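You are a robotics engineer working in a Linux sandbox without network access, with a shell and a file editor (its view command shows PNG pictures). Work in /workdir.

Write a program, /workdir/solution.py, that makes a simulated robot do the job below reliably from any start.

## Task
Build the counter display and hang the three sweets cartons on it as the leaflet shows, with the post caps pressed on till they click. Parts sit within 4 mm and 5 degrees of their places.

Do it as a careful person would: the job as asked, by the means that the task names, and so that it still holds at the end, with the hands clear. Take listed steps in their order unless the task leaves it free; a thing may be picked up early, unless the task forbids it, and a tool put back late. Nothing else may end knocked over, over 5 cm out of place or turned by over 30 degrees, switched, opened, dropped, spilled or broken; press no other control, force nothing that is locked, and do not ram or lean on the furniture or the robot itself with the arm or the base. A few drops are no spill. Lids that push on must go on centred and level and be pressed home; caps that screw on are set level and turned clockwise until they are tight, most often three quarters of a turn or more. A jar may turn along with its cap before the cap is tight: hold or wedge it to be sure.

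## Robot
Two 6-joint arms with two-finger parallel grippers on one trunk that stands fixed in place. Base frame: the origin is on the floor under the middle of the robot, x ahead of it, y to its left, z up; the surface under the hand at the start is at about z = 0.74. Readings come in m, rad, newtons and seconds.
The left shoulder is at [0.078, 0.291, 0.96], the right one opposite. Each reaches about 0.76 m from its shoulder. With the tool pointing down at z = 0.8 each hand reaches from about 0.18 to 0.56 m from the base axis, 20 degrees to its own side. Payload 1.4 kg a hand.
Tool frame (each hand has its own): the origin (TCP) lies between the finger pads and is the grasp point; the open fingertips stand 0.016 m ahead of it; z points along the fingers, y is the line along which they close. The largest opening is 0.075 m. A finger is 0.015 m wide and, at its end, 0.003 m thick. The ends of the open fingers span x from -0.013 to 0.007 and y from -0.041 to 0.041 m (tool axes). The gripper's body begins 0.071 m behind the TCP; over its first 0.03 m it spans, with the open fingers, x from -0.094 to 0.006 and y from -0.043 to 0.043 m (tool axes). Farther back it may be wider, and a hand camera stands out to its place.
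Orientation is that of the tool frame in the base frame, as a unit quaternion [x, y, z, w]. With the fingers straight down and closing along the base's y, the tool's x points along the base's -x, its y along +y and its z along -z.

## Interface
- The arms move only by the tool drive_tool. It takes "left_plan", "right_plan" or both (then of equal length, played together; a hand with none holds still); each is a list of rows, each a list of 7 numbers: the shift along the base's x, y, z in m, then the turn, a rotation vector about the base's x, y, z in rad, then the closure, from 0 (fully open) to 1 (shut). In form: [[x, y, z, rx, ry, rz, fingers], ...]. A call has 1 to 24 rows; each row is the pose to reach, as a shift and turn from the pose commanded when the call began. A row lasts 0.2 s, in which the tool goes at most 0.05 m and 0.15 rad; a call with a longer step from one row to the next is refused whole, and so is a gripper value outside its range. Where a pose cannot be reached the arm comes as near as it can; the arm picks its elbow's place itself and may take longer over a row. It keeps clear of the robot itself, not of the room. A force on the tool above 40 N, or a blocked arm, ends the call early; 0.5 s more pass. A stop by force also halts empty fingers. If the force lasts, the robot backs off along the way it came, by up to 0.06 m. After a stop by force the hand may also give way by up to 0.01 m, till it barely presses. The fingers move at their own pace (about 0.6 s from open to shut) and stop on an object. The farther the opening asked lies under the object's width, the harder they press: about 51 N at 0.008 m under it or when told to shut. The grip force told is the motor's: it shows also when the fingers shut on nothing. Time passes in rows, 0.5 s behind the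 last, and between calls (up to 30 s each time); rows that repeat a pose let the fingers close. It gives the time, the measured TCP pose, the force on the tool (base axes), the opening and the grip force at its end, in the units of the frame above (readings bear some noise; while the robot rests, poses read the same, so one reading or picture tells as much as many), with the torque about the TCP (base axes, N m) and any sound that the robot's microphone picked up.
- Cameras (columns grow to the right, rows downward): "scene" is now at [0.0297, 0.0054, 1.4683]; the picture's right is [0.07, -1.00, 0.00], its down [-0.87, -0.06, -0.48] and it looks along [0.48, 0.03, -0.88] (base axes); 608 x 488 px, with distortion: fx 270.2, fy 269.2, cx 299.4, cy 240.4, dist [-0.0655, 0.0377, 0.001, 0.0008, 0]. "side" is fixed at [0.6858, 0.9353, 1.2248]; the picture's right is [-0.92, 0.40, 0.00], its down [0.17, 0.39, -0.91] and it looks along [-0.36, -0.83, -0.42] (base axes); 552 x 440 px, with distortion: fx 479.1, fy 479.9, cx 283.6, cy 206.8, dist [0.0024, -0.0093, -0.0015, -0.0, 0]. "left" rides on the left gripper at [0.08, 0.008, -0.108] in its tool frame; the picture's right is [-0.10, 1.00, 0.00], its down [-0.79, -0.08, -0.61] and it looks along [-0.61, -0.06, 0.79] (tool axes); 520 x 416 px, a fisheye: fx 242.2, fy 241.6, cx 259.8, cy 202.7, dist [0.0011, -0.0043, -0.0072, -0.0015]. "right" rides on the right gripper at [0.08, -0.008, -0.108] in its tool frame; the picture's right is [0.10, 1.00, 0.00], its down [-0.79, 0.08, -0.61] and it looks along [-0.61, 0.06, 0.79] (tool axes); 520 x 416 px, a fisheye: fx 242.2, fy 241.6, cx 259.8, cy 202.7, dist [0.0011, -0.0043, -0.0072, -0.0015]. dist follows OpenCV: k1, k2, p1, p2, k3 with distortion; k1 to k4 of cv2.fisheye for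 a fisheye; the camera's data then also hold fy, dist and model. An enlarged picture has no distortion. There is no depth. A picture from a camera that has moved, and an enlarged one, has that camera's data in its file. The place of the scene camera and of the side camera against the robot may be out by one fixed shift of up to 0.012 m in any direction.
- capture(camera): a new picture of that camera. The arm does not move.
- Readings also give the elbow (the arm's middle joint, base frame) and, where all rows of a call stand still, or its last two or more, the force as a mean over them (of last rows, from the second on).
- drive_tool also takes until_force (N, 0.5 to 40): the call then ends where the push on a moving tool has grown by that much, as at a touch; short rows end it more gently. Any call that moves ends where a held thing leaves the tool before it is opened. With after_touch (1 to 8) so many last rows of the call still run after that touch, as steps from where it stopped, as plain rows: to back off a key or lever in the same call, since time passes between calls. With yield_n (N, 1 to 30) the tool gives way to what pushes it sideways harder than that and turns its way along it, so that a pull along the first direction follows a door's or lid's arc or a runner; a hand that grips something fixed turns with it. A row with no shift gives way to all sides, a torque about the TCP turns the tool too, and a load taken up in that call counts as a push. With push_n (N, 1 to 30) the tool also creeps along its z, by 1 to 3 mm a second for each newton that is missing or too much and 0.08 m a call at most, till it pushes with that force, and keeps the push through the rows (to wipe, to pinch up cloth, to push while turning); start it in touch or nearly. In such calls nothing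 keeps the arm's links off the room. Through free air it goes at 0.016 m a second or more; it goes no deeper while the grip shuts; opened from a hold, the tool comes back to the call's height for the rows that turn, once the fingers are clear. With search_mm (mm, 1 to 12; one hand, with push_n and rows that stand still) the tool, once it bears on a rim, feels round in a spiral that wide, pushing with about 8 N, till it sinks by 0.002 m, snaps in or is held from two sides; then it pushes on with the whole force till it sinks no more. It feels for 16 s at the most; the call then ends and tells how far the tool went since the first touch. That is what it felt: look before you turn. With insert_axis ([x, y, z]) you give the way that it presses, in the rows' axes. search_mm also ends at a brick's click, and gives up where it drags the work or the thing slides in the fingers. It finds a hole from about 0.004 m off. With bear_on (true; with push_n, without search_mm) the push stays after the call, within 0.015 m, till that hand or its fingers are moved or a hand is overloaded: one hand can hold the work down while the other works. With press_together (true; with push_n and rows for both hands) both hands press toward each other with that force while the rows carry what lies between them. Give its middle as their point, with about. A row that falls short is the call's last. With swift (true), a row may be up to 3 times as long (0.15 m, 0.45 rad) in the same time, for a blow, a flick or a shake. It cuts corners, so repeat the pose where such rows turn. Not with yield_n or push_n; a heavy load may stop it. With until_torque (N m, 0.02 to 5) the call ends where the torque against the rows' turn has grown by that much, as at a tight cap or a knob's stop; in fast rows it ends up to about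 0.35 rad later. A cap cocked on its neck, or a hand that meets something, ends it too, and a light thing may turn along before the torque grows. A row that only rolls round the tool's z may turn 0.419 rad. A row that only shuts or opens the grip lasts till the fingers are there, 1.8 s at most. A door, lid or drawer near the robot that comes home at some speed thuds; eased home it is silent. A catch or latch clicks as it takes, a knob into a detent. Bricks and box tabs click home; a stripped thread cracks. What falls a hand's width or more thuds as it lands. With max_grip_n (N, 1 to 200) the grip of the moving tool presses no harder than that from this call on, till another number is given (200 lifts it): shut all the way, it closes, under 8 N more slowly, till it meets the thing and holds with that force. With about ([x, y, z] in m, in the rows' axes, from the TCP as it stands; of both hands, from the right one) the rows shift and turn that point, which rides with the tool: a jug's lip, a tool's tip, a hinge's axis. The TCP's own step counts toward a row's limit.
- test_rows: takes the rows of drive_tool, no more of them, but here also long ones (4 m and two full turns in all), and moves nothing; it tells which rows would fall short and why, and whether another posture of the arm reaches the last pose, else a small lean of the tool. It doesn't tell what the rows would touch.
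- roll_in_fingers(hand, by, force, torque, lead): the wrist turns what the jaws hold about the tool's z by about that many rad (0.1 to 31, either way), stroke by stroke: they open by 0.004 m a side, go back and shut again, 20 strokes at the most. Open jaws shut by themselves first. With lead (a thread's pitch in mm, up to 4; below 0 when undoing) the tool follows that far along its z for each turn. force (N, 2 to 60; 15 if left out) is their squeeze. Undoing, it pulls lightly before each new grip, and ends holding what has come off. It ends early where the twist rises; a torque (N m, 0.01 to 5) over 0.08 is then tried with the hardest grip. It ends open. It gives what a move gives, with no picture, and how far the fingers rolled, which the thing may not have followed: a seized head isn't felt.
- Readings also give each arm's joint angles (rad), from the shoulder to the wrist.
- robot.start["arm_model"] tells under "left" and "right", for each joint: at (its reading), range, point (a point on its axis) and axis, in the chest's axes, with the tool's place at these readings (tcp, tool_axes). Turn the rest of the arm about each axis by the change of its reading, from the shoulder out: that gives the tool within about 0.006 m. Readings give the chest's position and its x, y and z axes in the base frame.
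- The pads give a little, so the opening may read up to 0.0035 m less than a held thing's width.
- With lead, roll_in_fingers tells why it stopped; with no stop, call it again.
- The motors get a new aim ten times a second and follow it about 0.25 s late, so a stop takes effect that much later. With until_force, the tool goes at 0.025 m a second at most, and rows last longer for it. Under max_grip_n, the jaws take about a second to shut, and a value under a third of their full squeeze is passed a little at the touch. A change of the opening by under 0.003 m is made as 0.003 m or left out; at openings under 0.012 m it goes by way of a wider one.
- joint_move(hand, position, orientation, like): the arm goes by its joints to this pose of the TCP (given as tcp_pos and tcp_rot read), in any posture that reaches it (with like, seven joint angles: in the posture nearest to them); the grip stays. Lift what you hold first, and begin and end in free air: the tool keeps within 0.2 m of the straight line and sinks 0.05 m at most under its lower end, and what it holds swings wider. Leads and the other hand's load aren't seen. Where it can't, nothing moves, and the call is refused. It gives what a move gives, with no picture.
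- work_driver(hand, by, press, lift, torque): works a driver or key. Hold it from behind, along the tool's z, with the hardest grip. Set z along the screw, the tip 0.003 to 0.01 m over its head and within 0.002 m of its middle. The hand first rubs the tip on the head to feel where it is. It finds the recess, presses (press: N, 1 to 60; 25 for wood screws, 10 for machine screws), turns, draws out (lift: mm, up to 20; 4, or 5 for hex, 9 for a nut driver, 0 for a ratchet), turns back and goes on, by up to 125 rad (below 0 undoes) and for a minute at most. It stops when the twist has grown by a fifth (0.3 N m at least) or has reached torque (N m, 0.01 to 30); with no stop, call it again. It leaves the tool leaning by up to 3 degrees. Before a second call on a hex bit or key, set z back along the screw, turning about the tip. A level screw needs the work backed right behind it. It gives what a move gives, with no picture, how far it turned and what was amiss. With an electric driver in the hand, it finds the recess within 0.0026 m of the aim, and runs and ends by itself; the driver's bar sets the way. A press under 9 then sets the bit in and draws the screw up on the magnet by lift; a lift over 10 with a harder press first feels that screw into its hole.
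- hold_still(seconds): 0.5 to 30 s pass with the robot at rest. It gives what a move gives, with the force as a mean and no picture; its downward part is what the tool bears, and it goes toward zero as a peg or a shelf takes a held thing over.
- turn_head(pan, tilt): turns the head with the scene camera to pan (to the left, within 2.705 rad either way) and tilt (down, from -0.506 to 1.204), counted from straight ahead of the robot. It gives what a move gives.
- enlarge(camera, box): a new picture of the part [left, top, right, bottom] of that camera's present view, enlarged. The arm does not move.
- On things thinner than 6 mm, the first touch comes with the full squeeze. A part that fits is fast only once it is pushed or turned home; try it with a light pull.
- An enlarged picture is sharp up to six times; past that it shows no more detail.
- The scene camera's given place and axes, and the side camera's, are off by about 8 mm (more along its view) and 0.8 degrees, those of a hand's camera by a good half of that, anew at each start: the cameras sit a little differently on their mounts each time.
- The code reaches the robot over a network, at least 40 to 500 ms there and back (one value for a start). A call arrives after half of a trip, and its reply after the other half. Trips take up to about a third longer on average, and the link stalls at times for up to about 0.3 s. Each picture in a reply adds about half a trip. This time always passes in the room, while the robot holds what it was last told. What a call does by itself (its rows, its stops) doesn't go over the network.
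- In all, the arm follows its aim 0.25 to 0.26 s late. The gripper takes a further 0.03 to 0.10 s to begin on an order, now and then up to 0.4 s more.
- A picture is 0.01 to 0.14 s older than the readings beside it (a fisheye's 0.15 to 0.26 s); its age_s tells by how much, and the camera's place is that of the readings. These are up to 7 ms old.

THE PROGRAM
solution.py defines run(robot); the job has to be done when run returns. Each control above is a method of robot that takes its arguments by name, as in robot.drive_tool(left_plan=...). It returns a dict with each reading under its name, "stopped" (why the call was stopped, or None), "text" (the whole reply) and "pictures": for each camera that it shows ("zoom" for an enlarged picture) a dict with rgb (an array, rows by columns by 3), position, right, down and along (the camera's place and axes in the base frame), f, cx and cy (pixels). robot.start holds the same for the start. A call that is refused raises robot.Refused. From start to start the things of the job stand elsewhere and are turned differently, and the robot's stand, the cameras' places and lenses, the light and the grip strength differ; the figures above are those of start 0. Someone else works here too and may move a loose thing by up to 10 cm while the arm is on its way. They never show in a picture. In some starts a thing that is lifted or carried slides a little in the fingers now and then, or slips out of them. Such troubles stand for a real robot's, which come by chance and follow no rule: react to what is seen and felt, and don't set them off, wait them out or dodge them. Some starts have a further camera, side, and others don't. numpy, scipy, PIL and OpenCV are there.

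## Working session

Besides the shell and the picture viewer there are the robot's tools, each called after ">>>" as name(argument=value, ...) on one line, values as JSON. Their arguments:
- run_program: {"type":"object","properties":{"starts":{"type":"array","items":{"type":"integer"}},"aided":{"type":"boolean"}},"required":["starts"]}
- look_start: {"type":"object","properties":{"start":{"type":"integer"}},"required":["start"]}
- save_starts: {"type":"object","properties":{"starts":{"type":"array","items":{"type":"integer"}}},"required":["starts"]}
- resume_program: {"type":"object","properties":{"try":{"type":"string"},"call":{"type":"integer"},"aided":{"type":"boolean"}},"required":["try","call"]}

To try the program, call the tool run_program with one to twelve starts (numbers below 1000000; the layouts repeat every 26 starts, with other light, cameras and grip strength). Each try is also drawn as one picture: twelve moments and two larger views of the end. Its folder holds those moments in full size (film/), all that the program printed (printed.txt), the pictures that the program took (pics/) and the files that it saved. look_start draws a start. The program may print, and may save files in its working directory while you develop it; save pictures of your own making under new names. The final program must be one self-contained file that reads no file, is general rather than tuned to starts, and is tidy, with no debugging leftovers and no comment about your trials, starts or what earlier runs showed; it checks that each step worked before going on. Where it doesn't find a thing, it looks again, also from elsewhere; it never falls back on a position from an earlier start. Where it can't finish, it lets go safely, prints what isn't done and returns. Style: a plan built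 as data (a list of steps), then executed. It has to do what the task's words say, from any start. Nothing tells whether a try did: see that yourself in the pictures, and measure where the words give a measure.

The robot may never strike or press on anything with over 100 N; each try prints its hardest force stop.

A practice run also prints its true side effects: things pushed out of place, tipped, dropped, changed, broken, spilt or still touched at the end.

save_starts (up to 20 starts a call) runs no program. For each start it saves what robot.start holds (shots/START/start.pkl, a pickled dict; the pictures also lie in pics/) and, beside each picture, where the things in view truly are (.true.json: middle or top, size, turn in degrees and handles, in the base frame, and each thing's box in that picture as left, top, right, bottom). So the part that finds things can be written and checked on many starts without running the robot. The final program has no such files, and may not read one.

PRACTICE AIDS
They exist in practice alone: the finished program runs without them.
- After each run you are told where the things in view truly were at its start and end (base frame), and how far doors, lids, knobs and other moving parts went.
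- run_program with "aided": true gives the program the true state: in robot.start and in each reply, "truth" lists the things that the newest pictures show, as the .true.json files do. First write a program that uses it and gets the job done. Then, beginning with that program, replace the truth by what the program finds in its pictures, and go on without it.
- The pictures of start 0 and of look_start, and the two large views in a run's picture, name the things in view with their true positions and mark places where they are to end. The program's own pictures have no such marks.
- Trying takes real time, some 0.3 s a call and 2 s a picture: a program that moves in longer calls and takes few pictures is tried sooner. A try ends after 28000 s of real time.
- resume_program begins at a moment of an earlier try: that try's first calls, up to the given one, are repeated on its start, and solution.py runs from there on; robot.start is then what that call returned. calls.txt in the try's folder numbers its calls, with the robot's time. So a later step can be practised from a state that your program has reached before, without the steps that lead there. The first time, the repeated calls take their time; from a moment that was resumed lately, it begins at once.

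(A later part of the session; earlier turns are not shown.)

```bash
cd /workdir; cat src/g_job.py
```

```text
from f_robot import *  # DEV


# ---------------------------------------------------------------- keeping track of the parts

# Left-hand tool poses in the base frame (mm, then lean, heading and roll in degrees); the right hand's are mirrored.
LOOKOUTS = [(300, 250, 1000, 0, 0, 0), (350, 200, 970, 20, -50, 20), (330, 120, 980, 10, 40, -50), (380, 280, 960, 5, -20, -70)]
FOUND = 0.15


def ball(middle, radius):
    return middle + radius * np.vstack([np.zeros(3), np.eye(3), -np.eye(3)])


def nearest_same(part, T, like):
    """Pose T, turned so that the part looks the same and comes nearest to the pose like."""
    return max((T @ same for same in SAME[part.kind]), key=lambda S: np.trace(S[:3, :3].T @ like[:3, :3]))


def doubt(part, frame, spread):
    """Covariance of a part's pose about its middle, from the spread of its shifts and turns in a frame of its own."""
    middle = inv(frame) @ pose(part.shape.centre)
    J = untwist(inv(middle) @ twist(1e-5 * np.eye(6)) @ middle).T / 1e-5 * spread
    return J @ J.T


def in_fingers(hand):
    return doubt(hand.part, hand.grasp.tool, sigmas(0.8, 0.6) if hand.shown else sigmas((4, 1, 4), (1.2, 5, 1.2)))


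def in_place(part):
    """How a part may sit in its fixture or in the display."""
    shift, angle = {"foot": (0.7, 0.15), "post": (0.7, 0.7), "hook": (1.5, 1.5), "cap": (1.5, 2), "carton": (4, 4)}.get(part.kind, (1.5, 1))
    return doubt(part, np.eye(4), sigmas(shift, angle))


class Eyes:
    """Finds the parts and measures where they are."""

    def __init__(self, rig):
        self.rig, self.world, self.hands = rig, rig.world, rig.hands
        self.earlier = {}       # for each loose part, the views of it since it last moved
        self.lettering = np.nan     # of the sign, as it stood in its rack

    def lookout(self, hand, k):
        x, y, z, lean, heading, roll = LOOKOUTS[k]
        side = hand.arm.side
        T = inv(self.world.kit) @ at(x, side * y, z, rot(Z, side * heading * DEG) @ rot(Y, -lean * DEG) @ rot(Z, side * roll * DEG) @ DOWN)
        if hand.arm.gap(hand.arm.solve(T)[None], OPEN, self.world.planes(hand.index))[0] < 0.02:
            return []
        try:
            hand.travel_to(T)
            return self.rig.look(hand)[1]
        except Trouble:
            hand.withdraw()
            return []

    def survey(self):
        """Finds the head's place and the loose things, and learns each arm's errors."""
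        tiles = self.rig.tiles()
        self.rig.fit_head(tiles, sigmas(3, 0.5))
        views, sign = self.rig.head_views(tiles), self.world.in_seat("rack sign")
        self.lettering = lettering(sign.pose, views, self.world.standing([sign]))
        self.locate_lost(views)
        for hand in self.hands:
            views += [view for k in range(len(LOOKOUTS)) for view in self.lookout(hand, k)]
            hand.park()
        for part in self.world.loose():
            self.recognise(part, views)
        self.locate_lost(views)

    def lost(self):
        return [p for p in self.world.parts if p.pose is None]

    def locate_lost(self, views):
        """Looks for each lost part in the seats of its kind, and lying anywhere."""
        for part in self.lost():
            bodies = self.world.standing()
            seats = self.world.free_seats(part)
            options = [(*confirm(part, self.world.as_built(seat).pose, views, bodies), seat) for seat in seats]
            options = [option for option in options if option[0] > FOUND]
            if not any(score > 2 * FOUND for score, _, _ in options):
                options.append((*search(part, views, bodies), None))
            score, T, seat = max(options, key=lambda option: option[0])
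            if score > FOUND:
                part.lay(T, seat)
                self.earlier[part] = best_views(views, part.middle, lambda view: 1)
                self.tell_way_round(part, views)
            TRACE.found(self, part)  # DEV

    def recognise(self, part, views):
        """Finds a loose part anew near where it was; if it is not there, it counts as lost."""
        bodies, earlier = self.world.standing([part]), self.earlier.pop(part, [])
        score, T = identify(part, part.middle, views, bodies)
        if score > FOUND and earlier and norm(apply(T, part.shape.centre) - part.middle) < 7 * MM:
            both, S = identify(part, part.middle, views + earlier, bodies)
            T, earlier = (S, earlier) if both > 0.75 * score else (T, [])
        else:
            earlier = []
        if score > FOUND:
            kept = T[:3, 2] @ part.pose[:3, 2]
            T = T @ TURNED_OVER[part.kind] if part.belief * kept < -0.3 else T
            part.lay(nearest_same(part, T, part.pose))
            part.belief *= kept**2
            self.earlier[part] = best_views(views + earlier, part.middle, lambda view: 1)
            self.tell_way_round(part, views)
        else:
            part.missed += (part.middle,)
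            part.lose()
        TRACE.found(self, part, score, views)  # DEV

    def tell_way_round(self, part, views):
        """Turns a part's pose over if a cap's mouth or the sign's lettering shows that it is so. Tells whether it did."""
        if part.kind not in TURNED_OVER or part.seat and part.seat.mates:
            return False
        bodies, over = self.world.standing([part]), part.pose @ TURNED_OVER[part.kind]
        pro, contra = (hollowness(T, views, bodies) if part.kind == "cap" else 2 * likeness(self.lettering, lettering(T, views, bodies))
                       for T in (part.pose, over))
        belief = part.belief + pro - contra
        part.belief = min(abs(belief), 1.3)
        TRACE.say("way round", "%.2f %.2f %.2f" % (pro, contra, belief), "FLIP" * int(belief < 0))  # DEV
        if belief < 0:
            part.pose = over
        return belief < 0

    def gone(self, part, view):
        """Whether a view shows bare ground where a loose part should be."""
        if not colour_tells(part, part.middle):
            return False
        projection, vote = view.patch(part, part.middle, self.world.standing([part]))
        return vote[outlines(part.shape, projection @ part.pose[None], vote.shape)[0] > 0].mean() < -0.4

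    def glance(self):
        """Looks whether the loose things are still where they were, and finds those that are not."""
        view, = self.rig.head_views([self.rig.capture("scene")])
        moved = [part for part in self.world.loose() if self.gone(part, view)]
        for part in moved:
            TRACE.say("gone", part.name)  # DEV
            part.lose()
        if moved:
            self.find_lost()

    def find_lost(self):
        """Searches from the head, then from the free hands."""
        for hand in self.hands:
            hand.park()
        views = self.rig.head_views(self.rig.tiles())
        for part in self.world.loose():
            if any(self.gone(part, view) for view in views):
                self.recognise(part, views)
        self.locate_lost(views)
        for hand in self.hands if not any(hand.part for hand in self.hands) else ():
            for k in range(len(LOOKOUTS)):
                if self.lost():
                    views += self.lookout(hand, k)
                    self.locate_lost(views)
            hand.park()

    def measure(self, hand, part, point):
        """Looks closely at a part that the hand is about to take at point, or has just left."""
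        if part.seat.name == "table":
            self.recognise(part, self.rig.look(hand, spots=[ball(part.middle, min(part.shape.radius * 1.4, 0.1))], unsure=[part])[1])
        elif all(self.rig.look(hand, {part: wide * in_place(part)}, [ball(point, 0.04)])[0][part] < SURE for wide in (1, 16)):
            part.lose()
        if part.pose is None:
            raise Trouble(f"the {part.name} is not where it was")

    def check_hold(self, hand, seat=None):
        """Measures how the part sits in the fingers, and where the parts stand that make the seat."""
        part, mates = hand.part, self.world.mates(seat) if seat else []
        mine = apply(part.pose, part.shape.points)
        spots = [mine[::7]] if part.kind == "post" or not mates else []
        for mate in mates:
            theirs = apply(mate.pose, mate.shape.points)
            apart = norm(mine[:, None] - theirs, axis=2)
            close = apart < apart.min() + 0.022
            spots.append(np.vstack([mine[close.any(1)], theirs[close.any(0)]]))
        for wide, enough in ((1, SURE if hand.shown else 0.42), (1 if hand.shown else 10, 0.36), (1, SURE), (1, SURE)):
            doubts = {part: wide * in_fingers(hand), **{mate: in_place(mate) for mate in mates}}
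            before = [mate.pose for mate in mates]
            quality, views = self.rig.look(hand, doubts, spots)
            for mate, T in zip(mates, before):
                mate.pose = mate.pose if self.world.sits_well(mate) else T
            poor = quality[part] < enough
            slid = (part.kind in TELLING_SIDE or poor and wide > 1) and self.seek_in_hand(hand, views, far=poor or not hand.shown)
            if not (poor or slid):
                if part.kind == "post":
                    slide = slot_shift(part.pose, views, self.world.standing([part]))
                    slide[2, 3] and TRACE.say("slots", slide[2, 3])  # DEV
                    part.pose, hand.grasp = part.pose @ slide, replace(hand.grasp, tool=inv(slide) @ hand.grasp.tool)
                return views
            hand.shown = False
        if poor:
            raise Trouble(f"the {part.name} is not to be made out in the {hand.name} hand")
        return views

    def seek_in_hand(self, hand, views, far):
        """Tries whether the part fits clearly better slid or swung in the fingers, or turned flat to the pads."""
        part, grasp, tool = hand.part, hand.grasp.tool, hand.tool
        closing = grasp[:3, 1]
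        flat = Rotation.align_vectors([np.sign(closing) * (np.abs(closing) == np.abs(closing).max())], [closing])[0].as_matrix()
        holds = [grasp, pose(grasp[:3, 3], flat @ grasp[:3, :3])][:1 + (hand.grasp.skew > 4 * DEG)]
        moves = [at(x, 0, z + 8) @ turn(Y, a) @ at(z=-8) for a in (0, -15, 15, -30, 30, -50, 50, -75, 75)[:9 if far else 3]
                 for x, z in ((0, 0), (10, 0), (-10, 0), (0, 10))[:4 if far and abs(a) < 20 else 1]]
        bodies = self.world.standing([part])

        def between_pads(start, spread):
            T, match = fit_part(part, start, views, bodies, spread)
            return T, match * (gap(PADS, tool[None], planes_of([(part.shape, T)]))[0] < MM)

        present = between_pads(part.pose, sigmas(0.4, 0.4))[1]
        T, match = max((between_pads(tool @ move @ inv(hold), sigmas(4, 5)) for hold in holds for move in moves), key=lambda fit: fit[1])
        better = match > max(0.4, present + 0.07) and not same_pose(part, T, part.pose, 1.5 * MM, 3 * DEG)
        TRACE.say("seek in hand" if better else "holds", "%.2f %.2f" % (present, match), (step_between(part.pose, T) / sigmas(1, 1)).round())  # DEV
        if better:
            part.pose, hand.grasp = T, replace(hand.grasp, tool=inv(T) @ tool)
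        return better

    def present(self, hand):
        """Shows a held hook or cap to the head, as the hand's own camera sees it from one side only. Tells whether it moved."""
        part = hand.part
        if hand.shown or part.kind not in TELLING_SIDE:
            return False
        self.hands[1 - hand.index].park()
        hand.travel(self.world.showing(part, hand.grasp, hand.joints, self.rig.head[:3, 3]))
        TRACE.say("present", part.name)  # DEV
        if self.tell_way_round(part, self.check_hold(hand)):
            hand.grasp = replace(hand.grasp, tool=TURNED_OVER[part.kind] @ hand.grasp.tool)
            self.check_hold(hand)
        hand.shown = True
        return True

    def astride(self, hand, seat):
        """Whether the held hook's lip is behind the board. If it cannot be seen, it is taken to be."""
        hand.shown = False
        with contextlib.suppress(Trouble):
            self.check_hold(hand, seat)
        x, _, z = apply(inv(self.world.as_built(seat).pose) @ hand.part.pose, np.array([5.2, 0, -17]) * MM)
        TRACE.say("astride", (1000 * np.array([x, z])).round(1))  # DEV
        return x > 0 and z < -4 * MM


# ---------------------------------------------------------------- handling the parts

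# Shifts (mm) with which one try after another aims at a seat.
NUDGES = [(0, 0), (0, 0), (0, 1), (0, -1), (1, 0), (-1, 0), (1.4, 1.4), (-1.4, -1.4)]
HEADROOM = {"post": 40, "plain": 20, "notched": 20, "sign": 20}


class Handler:
    """Picks parts up, passes them from hand to hand and puts them into seats."""

    def __init__(self, rig, eyes):
        self.rig, self.eyes, self.world, self.hands = rig, eyes, rig.world, rig.hands

    def holder(self, part):
        return next((hand for hand in self.hands if hand.part is part), None)

    @contextlib.contextmanager
    def trying(self, place, grasp):
        """Notes a grasp at a place if it ends in trouble, so that the next try differs."""
        try:
            yield
        except Trouble:
            self.world.failures.append((grasp.hand, place @ grasp.tool))
            raise

    def close_in(self, hand, part, grasp, back):
        """From the stand-off to the grasp; shuts the fingers."""
        T = part.pose @ grasp.tool
        hand.aim = hand.read
        self.eyes.earlier.pop(part, None)
        stopped = hand.slide(T @ pose(0.8 * back), T, until_force=12)
        if not stopped and hand.off(T) < 8 * MM:
            hand.settle(T, 1.3 * MM)
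            if np.ptp(part.shape.corners @ part.pose[2, :3]) < 8 * MM:
                hand.press(T, 2)
        if hand.off(T) < 5 * MM and hand.take(part, grasp):
            return
        hand.slide(T @ pose(back))
        raise Trouble(f"the {hand.name} hand did not get hold of the {part.name}")

    def pick(self, hand, part, grasp):
        """Takes a part out of its seat, unless a close look shows that it lies otherwise than the grasp needs."""
        self.hands[1 - hand.index].park()
        back = self.world.reach(part, replace(part.seat, pose=part.pose), grasp[None])[1][0]
        expected = part.pose
        hand.travel_to(part.pose @ grasp.tool @ pose(back), opening(grasp.width))
        self.eyes.measure(hand, part, apply(part.pose, grasp.tool[:3, 3]))
        seat = replace(part.seat, pose=part.pose)
        if same_pose(part, expected, part.pose, 2 * MM, 2.5 * DEG) or (
                same_pose(part, expected, part.pose, 8 * MM, 12 * DEG) and np.isfinite(self.world.reach(part, seat, grasp[None])[0][0])):
            self.close_in(hand, part, grasp, back)
            *way, last = [T @ grasp.tool for T in seat.poses()[1:]]
            hand.slide(*way, self.with_headroom(hand, last))
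            self.eyes.present(hand) or self.eyes.check_hold(hand)

    def with_headroom(self, hand, T):
        """Tool pose T, raised as far as the arm can go toward the height by which the part may slide down in the fingers."""
< truncated lines 300-382 >
...self, hand, T):
        """Tool pose T, raised if the hand, as it now holds the panel, would come down on a post."""
        poses = pose(np.arange(0, 13, 2)[:, None] * MM * Z) @ T
        clear = hand.arm.gap(hand.arm.solve(poses), opening(hand.grasp.width), self.world.planes(hand.index, [hand.part]))
        return poses[np.minimum(clear, MM).argmax()]

    @staticmethod
    def find_notch(hand, T):
        """Lowers a hook whose lip is behind the board. While it lands on a tooth, it is lifted and tried to the side."""
        hand.slide(T, step=0.005)
        for aside in (0, 1.3, -1.3, 2.4, -2.4):
            TRACE.say("entered", round(hand.above(T) / MM, 1), (1000 * step_between(T, hand.tool)).round(1))  # DEV
            if hand.above(T) < 4 * MM:
                break
            hand.slide(at(0, aside, 11) @ T)
            hand.settle(at(0, aside, 11) @ T, 0.8 * MM, inv(hand.grasp.tool)[None, :3, 3])
            hand.slide(at(y=aside) @ T, step=0.005)

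    def press_home(self, part):
        """Presses a cap down on its middle with the shut fingertips, harder and harder, till it clicks."""
        presses = fingertip_presses((0, 0, part.shape.corners[:, 2].max() / MM))
        cost, backs = self.world.reach(part, replace(part.seat, pose=part.pose, way=up(5)), presses)
        best = (cost + presses.cost).argmin()
        if not np.isfinite(cost[best]):
            raise Trouble(f"there is no way to press the {part.name}")
        hand, press, clicks = self.hands[presses.hand[best]], presses[best], self.rig.clicks
        TRACE.say("press", hand.name, press.tool[:3, 2].round(2), press.tool[:3, 0].round(2), cost[best].round(2))  # DEV
        with self.trying(part.pose, press):
            self.hands[1 - hand.index].park()
            hand.travel_to(part.pose @ press.tool @ pose(backs[best]), 0)
            self.eyes.measure(hand, part, part.middle)
            T = self.world.as_built(part.seat).pose @ press.tool
            hand.slide(at(z=10) @ T)
            hand.settle(at(z=10) @ T, MM)
            hand.slide(T, step=0.005)
            for force in (7, 13, 17, 21, 25, 30):
                hand.press(T, force)
                TRACE.say("cap", force, (1000 * step_between(T, hand.tool)).round(1), hand.reading("force"))  # DEV
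                part.clicked = self.rig.clicks > clicks
                if part.clicked or norm((hand.tool - T)[:2, 3]) > 7 * MM:
                    break
            hand.press(T, 0)
            hand.slide(at(z=10) @ T, T @ pose(backs[best]))
            self.eyes.measure(hand, part, part.middle)
            if not part.clicked:
                raise Trouble(f"the {part.name} did not click")

    def put(self, hand, leg):
        """Brings the held part into a seat, lets go, backs off and looks at it."""
        part, seat, clicks = hand.part, leg.seat, self.rig.clicks
        back = self.world.reach(part, seat, leg.grasp[None])[1][0]
        self.hands[1 - hand.index].park()
        hand.travel_to(self.with_headroom(hand, self.world.as_built(seat).poses()[-1] @ hand.grasp.tool))
        for nudge in NUDGES:
            way = self.line_up(hand, seat, nudge)
            if self.enter(hand, seat, way):
                break
            hand.slide(*way[-2::-1])
            hand.shown = False
        else:
            raise Trouble(f"the {part.name} does not go into place")
        hand.let_go()
        seat, part.clicked = SEATS.get(seat.name, seat), self.rig.clicks > clicks
        part.lay(nearest_same(part, self.world.as_built(seat).pose, seat.pose), seat)
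        point = hand.tool[:3, 3]
        hand.slide(hand.tool @ pose(back), step=0.008)
        self.eyes.measure(hand, part, point)

    def route(self, part, goal, without=()):
        hand = self.holder(part)
        return self.world.route(part, hand.grasp[None] if hand else self.world.pickups(part, without), goal, without)

    def bring(self, part, goal, leg=None):
        """Takes a part to the goal seat, by way of other seats or the other hand where one grasp will not do."""
        for _ in range(12):
            if hand := self.holder(part):
                self.eyes.present(hand)
            if not leg or hand and not (hand.index == leg.grasp.hand
                                        and same_pose(part, inv(hand.grasp.tool), inv(leg.grasp.tool), 2 * MM, 3 * DEG)):
                planned, leg = leg, self.route(part, goal)
                if planned and planned.final and leg and not leg.final:
                    self.world.failures.append((planned.grasp.hand, planned.seat.pose @ planned.grasp.tool))
            TRACE.leg(self, part, leg)  # DEV
            if leg is None:
                raise Trouble(f"no way to bring the {part.name} there")
            if not hand:
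                with self.trying(part.pose, leg.grasp):
                    self.pick(self.hands[leg.grasp.hand], part, leg.grasp)
                leg = leg if self.holder(part) else None
            elif leg.taker is not None:
                with self.trying(leg.seat.pose, leg.taker):
                    self.hand_over(hand, leg)
            else:
                with self.trying(leg.seat.pose, leg.grasp):
                    self.put(hand, leg)
                if leg.final:
                    return
                leg = None
        raise Trouble(f"the {part.name} does not get any nearer")

    def get_rid(self, hand):
        """Puts down whatever the hand holds, wherever it can."""
        if not hand.part:
            return
        bolder = replace(hand.grasp, leeway=4 * hand.grasp.leeway)
        leg = self.world.riddance(hand.part, hand.grasp) or self.world.riddance(hand.part, bolder)
        if leg is None:
            raise Trouble(f"there is nowhere to put the {hand.part.name} down")
        with self.trying(leg.seat.pose, leg.grasp):
            self.put(hand, leg)


# ---------------------------------------------------------------- the job

@dataclass(frozen=True)
class Step:
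    words: str
    kind: str
    goal: str
    colour: str = None
    action: str = "place"

    def takes(self, part):
        return part.kind == self.kind and self.colour in (None, part.colour)


PLAN = [
    Step("the left post into the foot", "post", "socket 0"),
    Step("the right post into the foot", "post", "socket 1"),
    Step("the plain pegboard into the grooves", "plain", "grooves plain"),
    Step("the notched pegboard into the grooves", "notched", "grooves notched"),
    Step("the left hook into its notch", "hook", "notch 0"),
    Step("the middle hook into its notch", "hook", "notch 1"),
    Step("the right hook into its notch", "hook", "notch 2"),
    Step("the sign into the grooves", "sign", "grooves sign"),
    Step("the left cap onto its post", "cap", "top 0"),
    Step("the left cap pressed till it clicks", "cap", "top 0", action="press"),
    Step("the right cap onto its post", "cap", "top 1"),
    Step("the right cap pressed till it clicks", "cap", "top 1", action="press"),
    Step("the red carton onto the left hook", "carton", "peg 0", "red"),
    Step("the yellow carton onto the middle hook", "carton", "peg 1", "yellow"),
    Step("the pink carton onto the right hook", "carton", "peg 2", "pink"),
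]
MOST_SETBACKS = 8


class Job:
    def __init__(self, robot, plan):
        self.plan, self.finished, self.checks = plan, set(), collections.Counter()
        self.rig = Rig(robot)
        self.world, self.hands = self.rig.world, self.rig.hands
        self.eyes = Eyes(self.rig)
        self.handler = Handler(self.rig, self.eyes)
        self.world.parts += [Part(f"{step.colour} carton", "carton", None, None, step.colour) for step in plan if step.colour]
        self.world.parts += [Part("cap", "cap", None, None, "black") for step in plan if step.action == "press"]

    def is_done(self, step):
        part = self.world.in_seat(step.goal)
        return part and (part.clicked if step.action == "press" else step in self.finished)

    def undone(self):
        return [step for step in self.plan if not self.is_done(step)]

    def goal_of(self, part):
        steps = [step for step in self.plan if step.takes(part)]
        return SEATS[min(steps, key=lambda step: norm(SEATS[step.goal].pose[:3, 3] - part.middle)).goal]

    def put_aside(self, part, helps=lambda: True):
        """Moves a loose part to a better place, one at which helps() holds."""
        T, seat = part.pose, part.seat
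        for leg in self.world.asides(part, self.goal_of(part)):
            part.lay(leg.seat.pose)
            good = helps()
            part.lay(T, seat)
            if good:
                self.handler.bring(part, leg.seat, leg)
                return True
        return False

    def clear_behind(self):
        """Moves the loose things that the display would shut in, each when it is easiest to get at."""
        for part in self.world.loose():
            if part.kind in SET_DOWN and part.middle[0] > -0.06 and (later := self.world.built().hardship(part)) > 2.8:
                now, soon = self.world.hardship(part), self.world.built(["post"]).hardship(part)
                TRACE.say("behind", part.name, "%.1f %.1f %.1f" % (now, soon, later))  # DEV
                if now < later - 0.7 and (now < soon + 0.3 or all(self.world.in_seat(f"socket {i}") for i in (0, 1))):
                    self.put_aside(part)

    def clear_way(self, part, goal):
        """Moves a loose thing that stands in the way of a part."""
        others = [p for p in self.world.loose() if p is not part and p.kind in SET_DOWN]
        others.sort(key=lambda p: min(norm(p.middle - part.middle), norm(p.middle - goal.pose[:3, 3])))
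        for count in (1, 2, 3):
            for group in itertools.combinations(others[:5 - count // 2], count):
                if self.handler.route(part, goal, group):
                    for blocker in group:
                        TRACE.say("blocker", blocker.name)  # DEV
                        if self.put_aside(blocker, lambda: self.handler.route(part, goal, [p for p in group if p is not blocker])):
                            return
        raise Trouble(f"there is no way to get at the {part.name}")

    def candidates(self, step):
        """The parts that could be used for a step, the handiest first."""
        used = [self.world.in_seat(other.goal) for other in self.finished if other is not step]
        spare = [p for p in self.world.parts if step.takes(p) and p not in used]
        if all(p.pose is None for p in spare):
            self.eyes.find_lost()
        spare = [p for p in spare if p.pose is not None]
        if not spare:
            raise Trouble(f"no {step.kind} is to be found")
        return sorted(spare, key=lambda p: (p is not self.world.in_seat(step.goal), self.handler.holder(p) is None, -p.middle[1]))

    def place(self, step):
        """Works on bringing a part to its seat. The step is finished only once the part has been seen to sit well."""
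        goal, part = SEATS[step.goal], self.world.in_seat(step.goal)
        self.finished.discard(step)
        if part and step.takes(part):
            self.checks[step] += 1
            TRACE.say("sits", part.name, (step_between(self.world.as_built(part.seat).pose @ pose(part.shape.centre), nearest_same(part, part.pose, part.seat.pose) @ pose(part.shape.centre)) / sigmas(1, 1)).round(1))  # DEV
            if self.world.sits_well(part) or self.checks[step] > 3:
                return self.finished.add(step)
        for hand in self.hands:
            if hand.part and not step.takes(hand.part):
                self.handler.get_rid(hand)
        self.eyes.glance()
        if step.kind in ("post", "plain") and not any(hand.part for hand in self.hands):
            self.clear_behind()
        parts = self.candidates(step)
        if self.world.in_seat(step.goal) is not part:
            return
        for part in parts:
            if leg := self.handler.route(part, goal):
                return self.handler.bring(part, goal, leg)
            if hand := self.handler.holder(part):
                return self.handler.get_rid(hand)
        self.clear_way(parts[0], goal)

    def press(self, step):
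        """Presses a cap home. After two tries without a click it is first set on anew."""
        part = self.world.in_seat(step.goal)
        self.checks[step] += 1
        if self.checks[step] % 3 == 0:
            self.handler.bring(part, SEATS[step.goal])
        else:
            self.handler.press_home(part)

    def inspect(self):
        """Looks the finished display over from the head. The parts that rest on all the others tell for them."""
        for hand in self.hands:
            hand.park()
        views = self.rig.head_views([self.rig.enlarge("scene", self.rig.head_picture, apply(inv(self.rig.head), ball(at(z=140)[:3, 3], 0.15)))])
        for part in [p for p in self.world.parts if p.kind in ("sign", "cap", "carton")]:
            score = confirm(part, part.pose, views, self.world.standing([part]))[0]
            TRACE.found(self, part)  # DEV
            if score < FOUND:
                part.lose()
                raise Trouble(f"the {part.name} is no longer in its place")

    def recover(self):
        """Gets the free hands clear, and finds what has been lost."""
        for hand in self.hands:
            hand.withdraw()
        if self.eyes.lost():
            self.eyes.find_lost()

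    def execute(self):
        """Does the first step that is still to do, again and again, and gives up after too many setbacks on one."""
        setbacks = collections.Counter()
        chores = [self.eyes.survey]
        while max(setbacks.values(), default=0) < MOST_SETBACKS:
            step = next(iter(self.undone()), None)
            try:
                if chores:
                    chores.pop()()
                elif step:
                    setbacks[step] or TRACE.save(self, str(self.plan.index(step)))  # DEV
                    setbacks[step] += 0.5
                    getattr(self, step.action)(step)
                else:
                    return self.inspect()
            except Exception as trouble:
                print(f"Setback: {trouble}.")
                TRACE.say("TROUBLE", trouble, "" if isinstance(trouble, Trouble) else "BUG " + __import__("traceback").format_exc())  # DEV
                setbacks[step] += 0.5
                self.world.seed += 1
                chores.append(self.recover)

    def leave(self):
        """Puts down what is held and takes the hands away."""
        for hand in self.hands:
            for action in [self.handler.get_rid] * 3 + [Hand.unload] + [Hand.withdraw] * 2:
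                with contextlib.suppress(Trouble):
                    action(hand)


def run(robot):
    try:
        job = Job(robot, PLAN)
    except Trouble as trouble:
        return print(f"Nothing is done: {trouble}.")
    job.execute()
    job.leave()
    for step in job.undone():
        print(f"Not done: {step.words}.")
```

```bash
cd /workdir; sed -n 296,385p src/g_job.py
```

```text
            self.eyes.present(hand) or self.eyes.check_hold(hand)

    def with_headroom(self, hand, T):
        """Tool pose T, raised as far as the arm can go toward the height by which the part may slide down in the fingers."""
        poses = pose(np.linspace(0, HEADROOM.get(hand.part.kind, 0), 5)[:, None] * MM * Z) @ T
        q = hand.arm.solve(poses)
        clear = hand.arm.gap(q, hand.grasp.width, self.world.planes(hand.index, [hand.part]), hand.load)
        easy = (hand.arm.slack(q) > 2 * LEAST_SLACK) & (clear > min(clear[0] - MM, 0.01))
        return poses[np.append(easy[1:], False).argmin()]

    def hand_over(self, giver, leg):
        part, taker = giver.part, self.hands[1 - giver.index]
        taker.park()
        giver.travel_to(leg.seat.pose @ giver.grasp.tool)
        self.eyes.check_hold(giver)
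        back = self.world.meeting(part, leg.seat.pose, leg.taker, leg.grasp)[1]
        away = self.world.meeting(part, leg.seat.pose, leg.grasp, leg.taker)[1]
        taker.travel_to(part.pose @ leg.taker.tool @ pose(back), opening(leg.taker.width))
        spots = [ball(apply(part.pose, leg.taker.tool[:3, 3]), 0.05)]
        if self.rig.look(taker, {part: doubt(part, pose(part.shape.centre), sigmas(3, 2.5))}, spots)[0][part] < SURE:
            raise Trouble(f"the {taker.name} hand does not see the {part.name}")
        self.close_in(taker, part, leg.taker, back)
        giver.let_go()
        giver.slide(giver.tool @ pose(away))
        giver.park()
        self.eyes.present(taker) or self.eyes.check_hold(taker)

    def line_up(self, hand, seat, nudge):
        """Brings the held part to the start of its way into a seat. Gives the tool's poses along that way."""
        for _ in range(4):
            if self.eyes.present(hand):
                hand.travel_to(self.world.as_built(seat).poses()[-1] @ hand.grasp.tool)
            if seat.name != "table":
                self.eyes.check_hold(hand, seat)
            way = [at(*nudge) @ T @ hand.grasp.tool for T in self.world.as_built(seat).poses()[::-1]]
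            if hand.arm.slack(hand.arm.solve(np.array(way))).min() < -0.015:
                raise Trouble(f"the {hand.part.name} has turned too far in the fingers")
            corners = apply(inv(hand.grasp.tool), hand.part.shape.corners)
            heights = corners @ way[0][2, :3]
            near = hand.off(way[0], corners) < 7 * MM
            hand.settle(way[0], (1.2 if seat.mouth else 3) * MM, corners[heights < heights.min() + 0.02])
            if near and (hand.shown or hand.part.kind not in TELLING_SIDE):
                break
        return way

    @staticmethod
    def rub(hand, T, radius, lift):
        """Moves the part round in a circle, lift mm higher than tool pose T has it, and ends at T."""
        middle = pose(apply(T @ inv(hand.grasp.tool), hand.part.shape.centre))
        hand.slide(*[middle @ at(radius * np.cos(a), radius * np.sin(a), lift) @ turn(Z, 0.4 * radius * np.cos(3 * a)) @ inv(middle) @ T
                     for a in np.arange(9) * np.pi / 4], T)

    def pass_rim(self, hand, seat, way):
        """Lowers the part a little past the seat's rim. While it catches there, it is rubbed round in wider circles."""
        depth = min(12, seat.mouth + 1)
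        T = at(z=seat.mouth - depth - seat.way[0][2]) @ way[-2]
        hand.slide(*way[1:-1], T, step=0.008)
        for radius in (2.5, 4.5, None):
            sunk = depth - hand.above(T) / MM
            TRACE.say("probe", round(sunk, 1))  # DEV
            if sunk > min(6, seat.mouth / 2.5):
                return True
            if radius:
                self.rub(hand, T, radius, max(depth - 6, 0))
        return False

    def enter(self, hand, seat, way):
        """Takes the part along the way into the seat. Tells whether it went in."""
        if seat.mouth:
            if not self.pass_rim(hand, seat, way):
                return False
        elif len(way) > 2:
            if hand.slide(*way[1:-1], until_force=6) or hand.off(way[-2]) > 6 * MM:
                return False
            hand.settle(way[-2], 1.3 * MM)
        if seat.way == HOOK_WAY:
            self.find_notch(hand, way[-1])
            return self.eyes.astride(hand, seat)
        end = self.stop_short(hand, way[-1]) if seat.name.startswith("grooves") else way[-1]
        stopped = hand.slide(end, until_force=10)
        for force in (2, 5):
            if not stopped and hand.above(end) > 2.5 * MM:
                hand.press(end, force)
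        TRACE.say("entered", round(hand.above(end) / MM, 1), "short", round((end - way[-1])[2, 3] / MM))  # DEV
        return hand.above(end) < (15 if seat.name == "table" else 25 if hand.part.kind == "post" else 5) * MM

    def stop_short(self, hand, T):
        """Tool pose T, raised if the hand, as it now holds the panel, would come down on a post."""
        poses = pose(np.arange(0, 13, 2)[:, None] * MM * Z) @ T
        clear = hand.arm.gap(hand.arm.solve(poses), opening(hand.grasp.width), self.world.planes(hand.index, [hand.part]))
```

```bash
cd /workdir; cat src/f_robot.py
```

```text
from e_finding import *  # DEV
from tracing import TRACE  # DEV


# ---------------------------------------------------------------- moving and looking

class Trouble(Exception):
    """A step did not go as planned; the job looks again and goes on from what it finds."""


def read_joints(reply, name):
    return np.array(reply[name + "_joint angles"])[[0, 1, 3, 4, 5, 6]]


class Hand:
    """One arm with its gripper and camera. Poses are true ones, in the kit frame."""

    def __init__(self, rig, index):
        self.rig, self.index, self.name = rig, index, HANDS[index]
        self.arm = rig.world.arms[index]
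        start = rig.robot.start
        told = self.arm.shoulder @ links(self.arm.side, read_joints(start, self.name))[-1]
        self.calibration = Calibration(self.arm, inv(told) @ Picture(start["pictures"][self.name]).told)
        self.local = np.eye(4)      # what the last picture showed beyond the calibration
        self.aim = self.read        # the readings that the arm would come to if nothing held it back
        self.closure = 0.0
        self.part = self.grasp = None
        self.shown = False          # whether the head has measured how the part sits in the fingers

    def reading(self, what):
        return self.rig.reply[f"{self.name}_{what}"]

    @property
    def read(self):
        return read_joints(self.rig.reply, self.name)

    @property
    def joints(self):
        return self.calibration.true_joints(self.read)

    @property
    def tool(self):
        return self.local @ self.calibration.tool(self.read)

    @property
    def load(self):
        return self.part and (self.part.shape, inv(self.grasp.tool))

    def bodies(self):
        return self.arm.bodies(self.joints, self.reading("width"))

    def drive(self, postures, **options):
        """Goes through true postures, a row each; tells why it stopped, if it did."""
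        reads = [self.aim]
        for goal in map(self.calibration.read_joints, postures):
            step = step_between(*links(self.arm.side, np.array([reads[-1], goal]))[-1])
            reads += list(np.linspace(reads[-1], goal, int(max(norm(step[:3]) / 0.047, norm(step[3:]) / 0.142)) + 2)[1:])
        told = links(self.arm.side, np.array(reads))[-1]
        for first in range(0, len(reads) - 1, 24):
            rows = step_between(told[first], told[first + 1:first + 25])
            reply = self.rig.call("drive_tool", **{self.name + "_plan": np.c_[rows, np.full(len(rows), self.closure)].tolist()}, **options)
            stopped = reply["stopped"]
            self.aim = self.read if stopped or "out of reach" in reply["text"] else reads[first + len(rows)]
            if stopped:
                break
        TRACE.drove(self, postures, options)  # DEV
        if "left the tool" in str(stopped):
            self.shown = False
            self.rig.call("hold_still", seconds=1)
        if self.part:
            self.part.pose = self.tool @ inv(self.grasp.tool)
        for hand in self.rig.hands:
            hand.feel()
        return stopped

    def feel(self):
        if self.part and self.reading("width") < self.grasp.width * 0.4:
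            part, self.part, self.grasp = self.part, None, None
            part.lose()
            raise Trouble(f"the {part.name} slipped out of the {self.name} hand")

    def slide(self, *stops, step=0.012, **options):
        """Goes straight to each of the tool poses in turn."""
        stops = (self.local @ self.calibration.tool(self.aim), *stops)
        poses = np.concatenate([[*straight(a, b, step, 0.08), b] for a, b in zip(stops, stops[1:])])
        return self.drive(self.arm.solve(inv(self.local) @ poses), **options)

    def off(self, T, points=np.zeros((1, 3))):
        """How far points that ride with the tool are, at the most, from where tool pose T would put them."""
        return norm(apply(self.tool, points) - apply(T, points), axis=1).max()

    def above(self, T):
        """How far the held part's corners are, at the most, above where tool pose T would put them."""
        return apply((self.tool - T) @ inv(self.grasp.tool), self.part.shape.corners)[:, 2].max()

    def settle(self, T, tolerance, points=np.zeros((1, 3))):
        """Takes up what the soft joints leave over, in free air."""
        for _ in range(3):
            if self.off(T, points) < tolerance:
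                break
            self.aim = self.read
            self.slide(T)

    def press(self, T, force):
        """Stays at tool pose T and bears down with a force, by leading each soft joint as far as it will give."""
        q = self.arm.solve(inv(self.local) @ T)
        heights = self.arm.frames(q + 1e-5 * np.eye(7, 6, -1))[-1][:, 2, 3]
        lead = -force * (heights[1:] - heights[0]) / 1e-5 / STIFFNESS
        return self.drive(np.linspace(self.calibration.true_joints(self.aim), q + lead, 4)[1:])

    def travel(self, q, width=None):
        """Goes to a posture round everything that is in the way; the fingers take the opening meanwhile."""
        other = self.rig.hands[1 - self.index]
        self.local, self.aim = np.eye(4), self.read
        planes = planes_of(self.rig.world.bodies([self.part]) + other.bodies())
        widest = max(self.reading("width"), width or 0)
        path = Wayfinder(self.arm, self.rig.world.rng, (self.joints, q), lambda q: self.arm.gap(q, widest, planes, self.load)).find()
        if path is None or self.arm.slack(q) < 0 or self.arm.gap(q[None], width or widest, planes, self.load)[0] < -2 * MM:
            raise Trouble(f"no free way for the {self.name} arm")
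        if width is not None:
            self.closure = 1 - width / OPEN
        postures = []
        for a, b in zip(path, path[1:]):
            fine = self.arm.frames(np.linspace(a, b, 41))[-1]
            steps = step_between(fine[:-1], fine[1:])
            rate = max(norm(steps[:, :3], axis=1).max() / 0.045, norm(steps[:, 3:], axis=1).max() / 0.138, np.abs(b - a).max() / 10)
            n = int(40 * rate) + 1
            postures += [a + (b - a) * t / n for t in (0.4, *(np.arange(n - 1) + 1.3), n - 0.15, n)]
        stopped = self.drive(postures)
        miss = norm(step_between(self.tool, self.arm.frames(q)[-1])[:3])
        if stopped or miss > 0.02:
            raise Trouble(f"the {self.name} arm did not get through: {stopped}")

    def travel_to(self, T, width=None):
        self.travel(self.arm.solve(T), width)

    @property
    def idle(self):
        return not self.part and np.abs(self.joints - PARKED).max() > 0.15

    def park(self):
        if self.idle:
            self.travel(PARKED)

    def withdraw(self):
        """Parks an empty hand. If it has just lost a part or finds no free way, it first feels its way back and up."""
        if self.idle and self.closure == 1:
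            self.feel_away()
            self.fingers(0.7)
        try:
            self.park()
        except Trouble:
            self.feel_away()
            self.park()

    def feel_away(self):
        self.aim = self.read
        self.slide(at(z=15) @ self.tool @ at(z=-35), until_force=8)

    def fingers(self, closure, **options):
        self.closure = closure
        self.rig.call("drive_tool", **{self.name + "_plan": [[0] * 6 + [closure]]}, **options)

    def take(self, part, grasp):
        self.fingers(1, max_grip_n=float(grasp.force))
        width, least = self.reading("width"), grasp.width * (1 - grasp.skew) - 4 * MM
        if not max(least, 1.5 * MM) < width < grasp.width + 3 * MM:
            self.fingers(1 - opening(grasp.width) / OPEN)
            return False
        self.part, self.grasp = part, replace(grasp, cost=np.zeros(()), leeway=np.array(2.5 * MM), width=np.minimum(grasp.width, width + 2 * MM))
        part.seat, part.clicked, self.shown = None, False, False
        return True

    def let_go(self):
        width, self.part, self.grasp = self.grasp.width, None, None
        self.fingers(1 - opening(width) / OPEN)

    def unload(self):
        """The last resort for a part that has no place to go: it is lowered till it touches something, and let go."""
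        if part := self.part:
            self.slide(at(z=-1000 * self.tool[2, 3]) @ self.tool, until_force=5)
            self.let_go()
            part.lose()
            self.feel_away()


class Rig:
    """The robot with both hands and the head camera, and what is known of the things before it."""

    def __init__(self, robot):
        self.robot, self.reply, self.clicks = robot, robot.start, 0
        self.fold_arms()
        self.call("turn_head", pan=0, tilt=0.95)
        self.head_picture = self.capture("scene")
        kit = find_foot(self.head_picture)
        self.world = World(kit)
        self.world.parts = [Part(name, kind, SEATS[seat].pose, SEATS[seat], colour) for name, kind, colour, seat in PACKED]
        self.head = inv(kit) @ self.head_picture.told
        self.fit_head([self.head_picture], np.r_[sigmas(8, 0.8)[:5], 2 * DEG])
        kit = self.head_picture.told @ inv(self.head)
        self.world.place(pose([*kit[:2, 3], MAT_Z * MM], rot(Z, np.arctan2(kit[1, 0], kit[0, 0]))))
        self.hands = [Hand(self, i) for i in (0, 1)]
        self.mat = {name: mat_colour(self.head_picture, self.head, self.world.standing()) for name in ("scene", *HANDS)}

    def call(self, control, **arguments):
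        try:
            reply = getattr(self.robot, control)(**arguments)
        except self.robot.Refused as refusal:
            raise Trouble(f"{control} was refused: {refusal}")
        if "left_width" in reply:
            self.reply = reply
        self.clicks += any(sound in str(reply.get("heard")) for sound in ("snap", "click"))
        TRACE.call(self, control, arguments, reply)  # DEV
        return reply

    def fold_arms(self):
        """Swings both arms out to the sides, high over the table and out of the head's view."""
        plans = {}
        for name, side in zip(HANDS, (1, -1)):
            T = links(side, np.linspace(read_joints(self.reply, name), PARKED, 23))[-1]
            plans[name + "_plan"] = np.c_[step_between(T[0], T[1:]), np.zeros(22)].tolist()
        self.call("drive_tool", **plans)

    def capture(self, camera):
        return Picture(self.call("capture", camera=camera)["pictures"][camera])

    def enlarge(self, camera, whole, points):
        """An enlarged picture round points, which are given in the camera's frame."""
        uv = whole.project(points).clip(0, whole.size)
        width = np.clip((np.ptp(uv, axis=0) * [1, 1.25]).max() * 1.15 + 10, whole.size[0] / 6, whole.size[0])
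        half = np.array([0.5, 0.4]) * width
        middle = ((uv.min(0) + uv.max(0)) / 2).clip(half, whole.size - half)
        box = np.r_[middle - half, middle + half].astype(int).tolist()
        return Picture(self.call("enlarge", camera=camera, box=box)["pictures"]["zoom"])

    def arms(self):
        return [body for hand in self.hands for body in hand.bodies()]

    def fit_head(self, pics, doubt):
        shapes, poses = zip(*self.world.bodies(self.world.loose()))
        fit = fit_cameras(pics, shapes, lambda x: ([twist(x) @ self.head] * len(pics), np.array(poses)), np.diag(doubt**2))
        if fit.quality() < SURE:
            raise Trouble("the kit is not to be seen on the table")
        self.head = twist(fit.x) @ self.head

    def tiles(self):
        """The whole work top in enlarged pictures from the head."""
        return [self.enlarge("scene", self.head_picture, apply(inv(self.head), np.array(rect(span(120, x), span(150, y), 20)) * MM))
                for x in (-120, 150) for y in (-430, -145, 145, 430)]

    def head_views(self, pics):
        return [View(pic, self.head, self.arms(), self.mat["scene"]) for pic in pics]

    def look(self, hand, doubts=(), spots=(), unsure=()):
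        """Fits the hand's camera, and each part in doubts (part: covariance about its middle), to new pictures.

        spots are groups of points to enlarge, with the hand's camera and with the head's. Parts in unsure are left out.
        Gives how well each doubted part matches (nan if it is out of sight), and the views.
        """
        calibration, doubts, world = hand.calibration, dict(doubts), self.world
        whole = self.capture(hand.name)
        read = joints_for(hand.arm.side, inv(hand.arm.shoulder) @ whole.told @ inv(calibration.told_mount))
        camera, J, scatter = calibration.expect(read)
        if hand.part:
            hand.part.pose = camera @ inv(calibration.mount) @ inv(hand.grasp.tool)
        parts = list(doubts) + [p for p in world.parts if p not in doubts and p not in unsure and p.pose is not None]
        own = hand.bodies()
        bodies = [(p.shape.bare() if p in world.loose() and p not in doubts else p.shape, p.pose) for p in parts]
        bodies += world.furniture() + self.hands[1 - hand.index].bodies() + own
        shapes, poses = [b[0] for b in bodies], np.array([b[1] for b in bodies])
        riding = [k for k, p in enumerate(parts) if p is hand.part] + list(range(len(bodies) - len(own), len(bodies)))
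        centres = pose(np.array([p.shape.centre for p in doubts]).reshape(-1, 3))

        def enlarged(name, picture, eye):
            found = []
            for points in spots:
                seen = apply(inv(eye), points)
                shown = picture.shows(seen)
                if (shown & ~hidden(points, eye[:3, 3], planes_of(self.arms()))).mean() > 0.15:
                    found.append(self.enlarge(name, picture, seen[shown]))
            return found

        near, far = [whole] + enlarged(hand.name, whole, camera), enlarged("scene", self.head_picture, self.head)

        def place(x):
            moves = twist(x.reshape(-1, 6))
            T = poses.copy()
            T[:len(doubts)] = T[:len(doubts)] @ centres @ moves[2:] @ inv(centres)
            T[riding] = camera @ moves[0] @ inv(camera) @ T[riding]
            return [camera @ moves[0]] * len(near) + [self.head @ moves[1]] * len(far), T

        prior = block_diag(2 * (J @ calibration.cov @ J.T + scatter), np.diag(sigmas(0.3, 0.02) ** 2), *doubts.values())
        fit = (fit_edges if doubts or spots else fit_cameras)(near + far, shapes, place, prior)
        if not (doubts or spots) and fit.quality() < 0.37:
            raise Trouble(f"the {hand.name} hand's camera does not make out the kit")
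        cameras, found = place(fit.x)
        calibration.update(J, scatter, prior[:6, :6], fit.x[:6], np.linalg.inv(fit.information)[:6, :6])
        tool = cameras[0] @ inv(calibration.mount)
        hand.local = tool @ inv(calibration.tool(read))
        quality = {part: fit.quality(k) if (fit.owner == k).sum() >= 10 else np.nan for k, part in enumerate(doubts)}
        for k, part in enumerate(doubts):
            if fit.quality(k) > SURE:
                part.pose = found[k]
                if part is hand.part:
                    hand.grasp = replace(hand.grasp, tool=inv(part.pose) @ tool)
        colour = mat_colour(whole, cameras[0], world.standing() + self.arms())
        self.mat[hand.name] = self.mat[hand.name] if colour is None else colour
        TRACE.look(self, hand, near + far, cameras, shapes, poses, found, fit, doubts, quality)  # DEV
        return quality, [View(pic, cameras[0], self.arms(), self.mat[hand.name]) for pic in near] + self.head_views(far)


SURE = 0.3      # the share of a part's edges that must show for it to count as seen
PACKED = [("foot", "foot", "black", "mat"),
          *[("post", "post", "blue", f"holder {i}") for i in (0, 1)],
          ("plain pegboard", "plain", "blue", "rack plain"),
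          ("notched pegboard", "notched", "white", "rack notched"),
          *[("hook", "hook", "metal", f"rail {i}") for i in (0, 1, 2)],
          ("sign", "sign", "red", "rack sign")]
```

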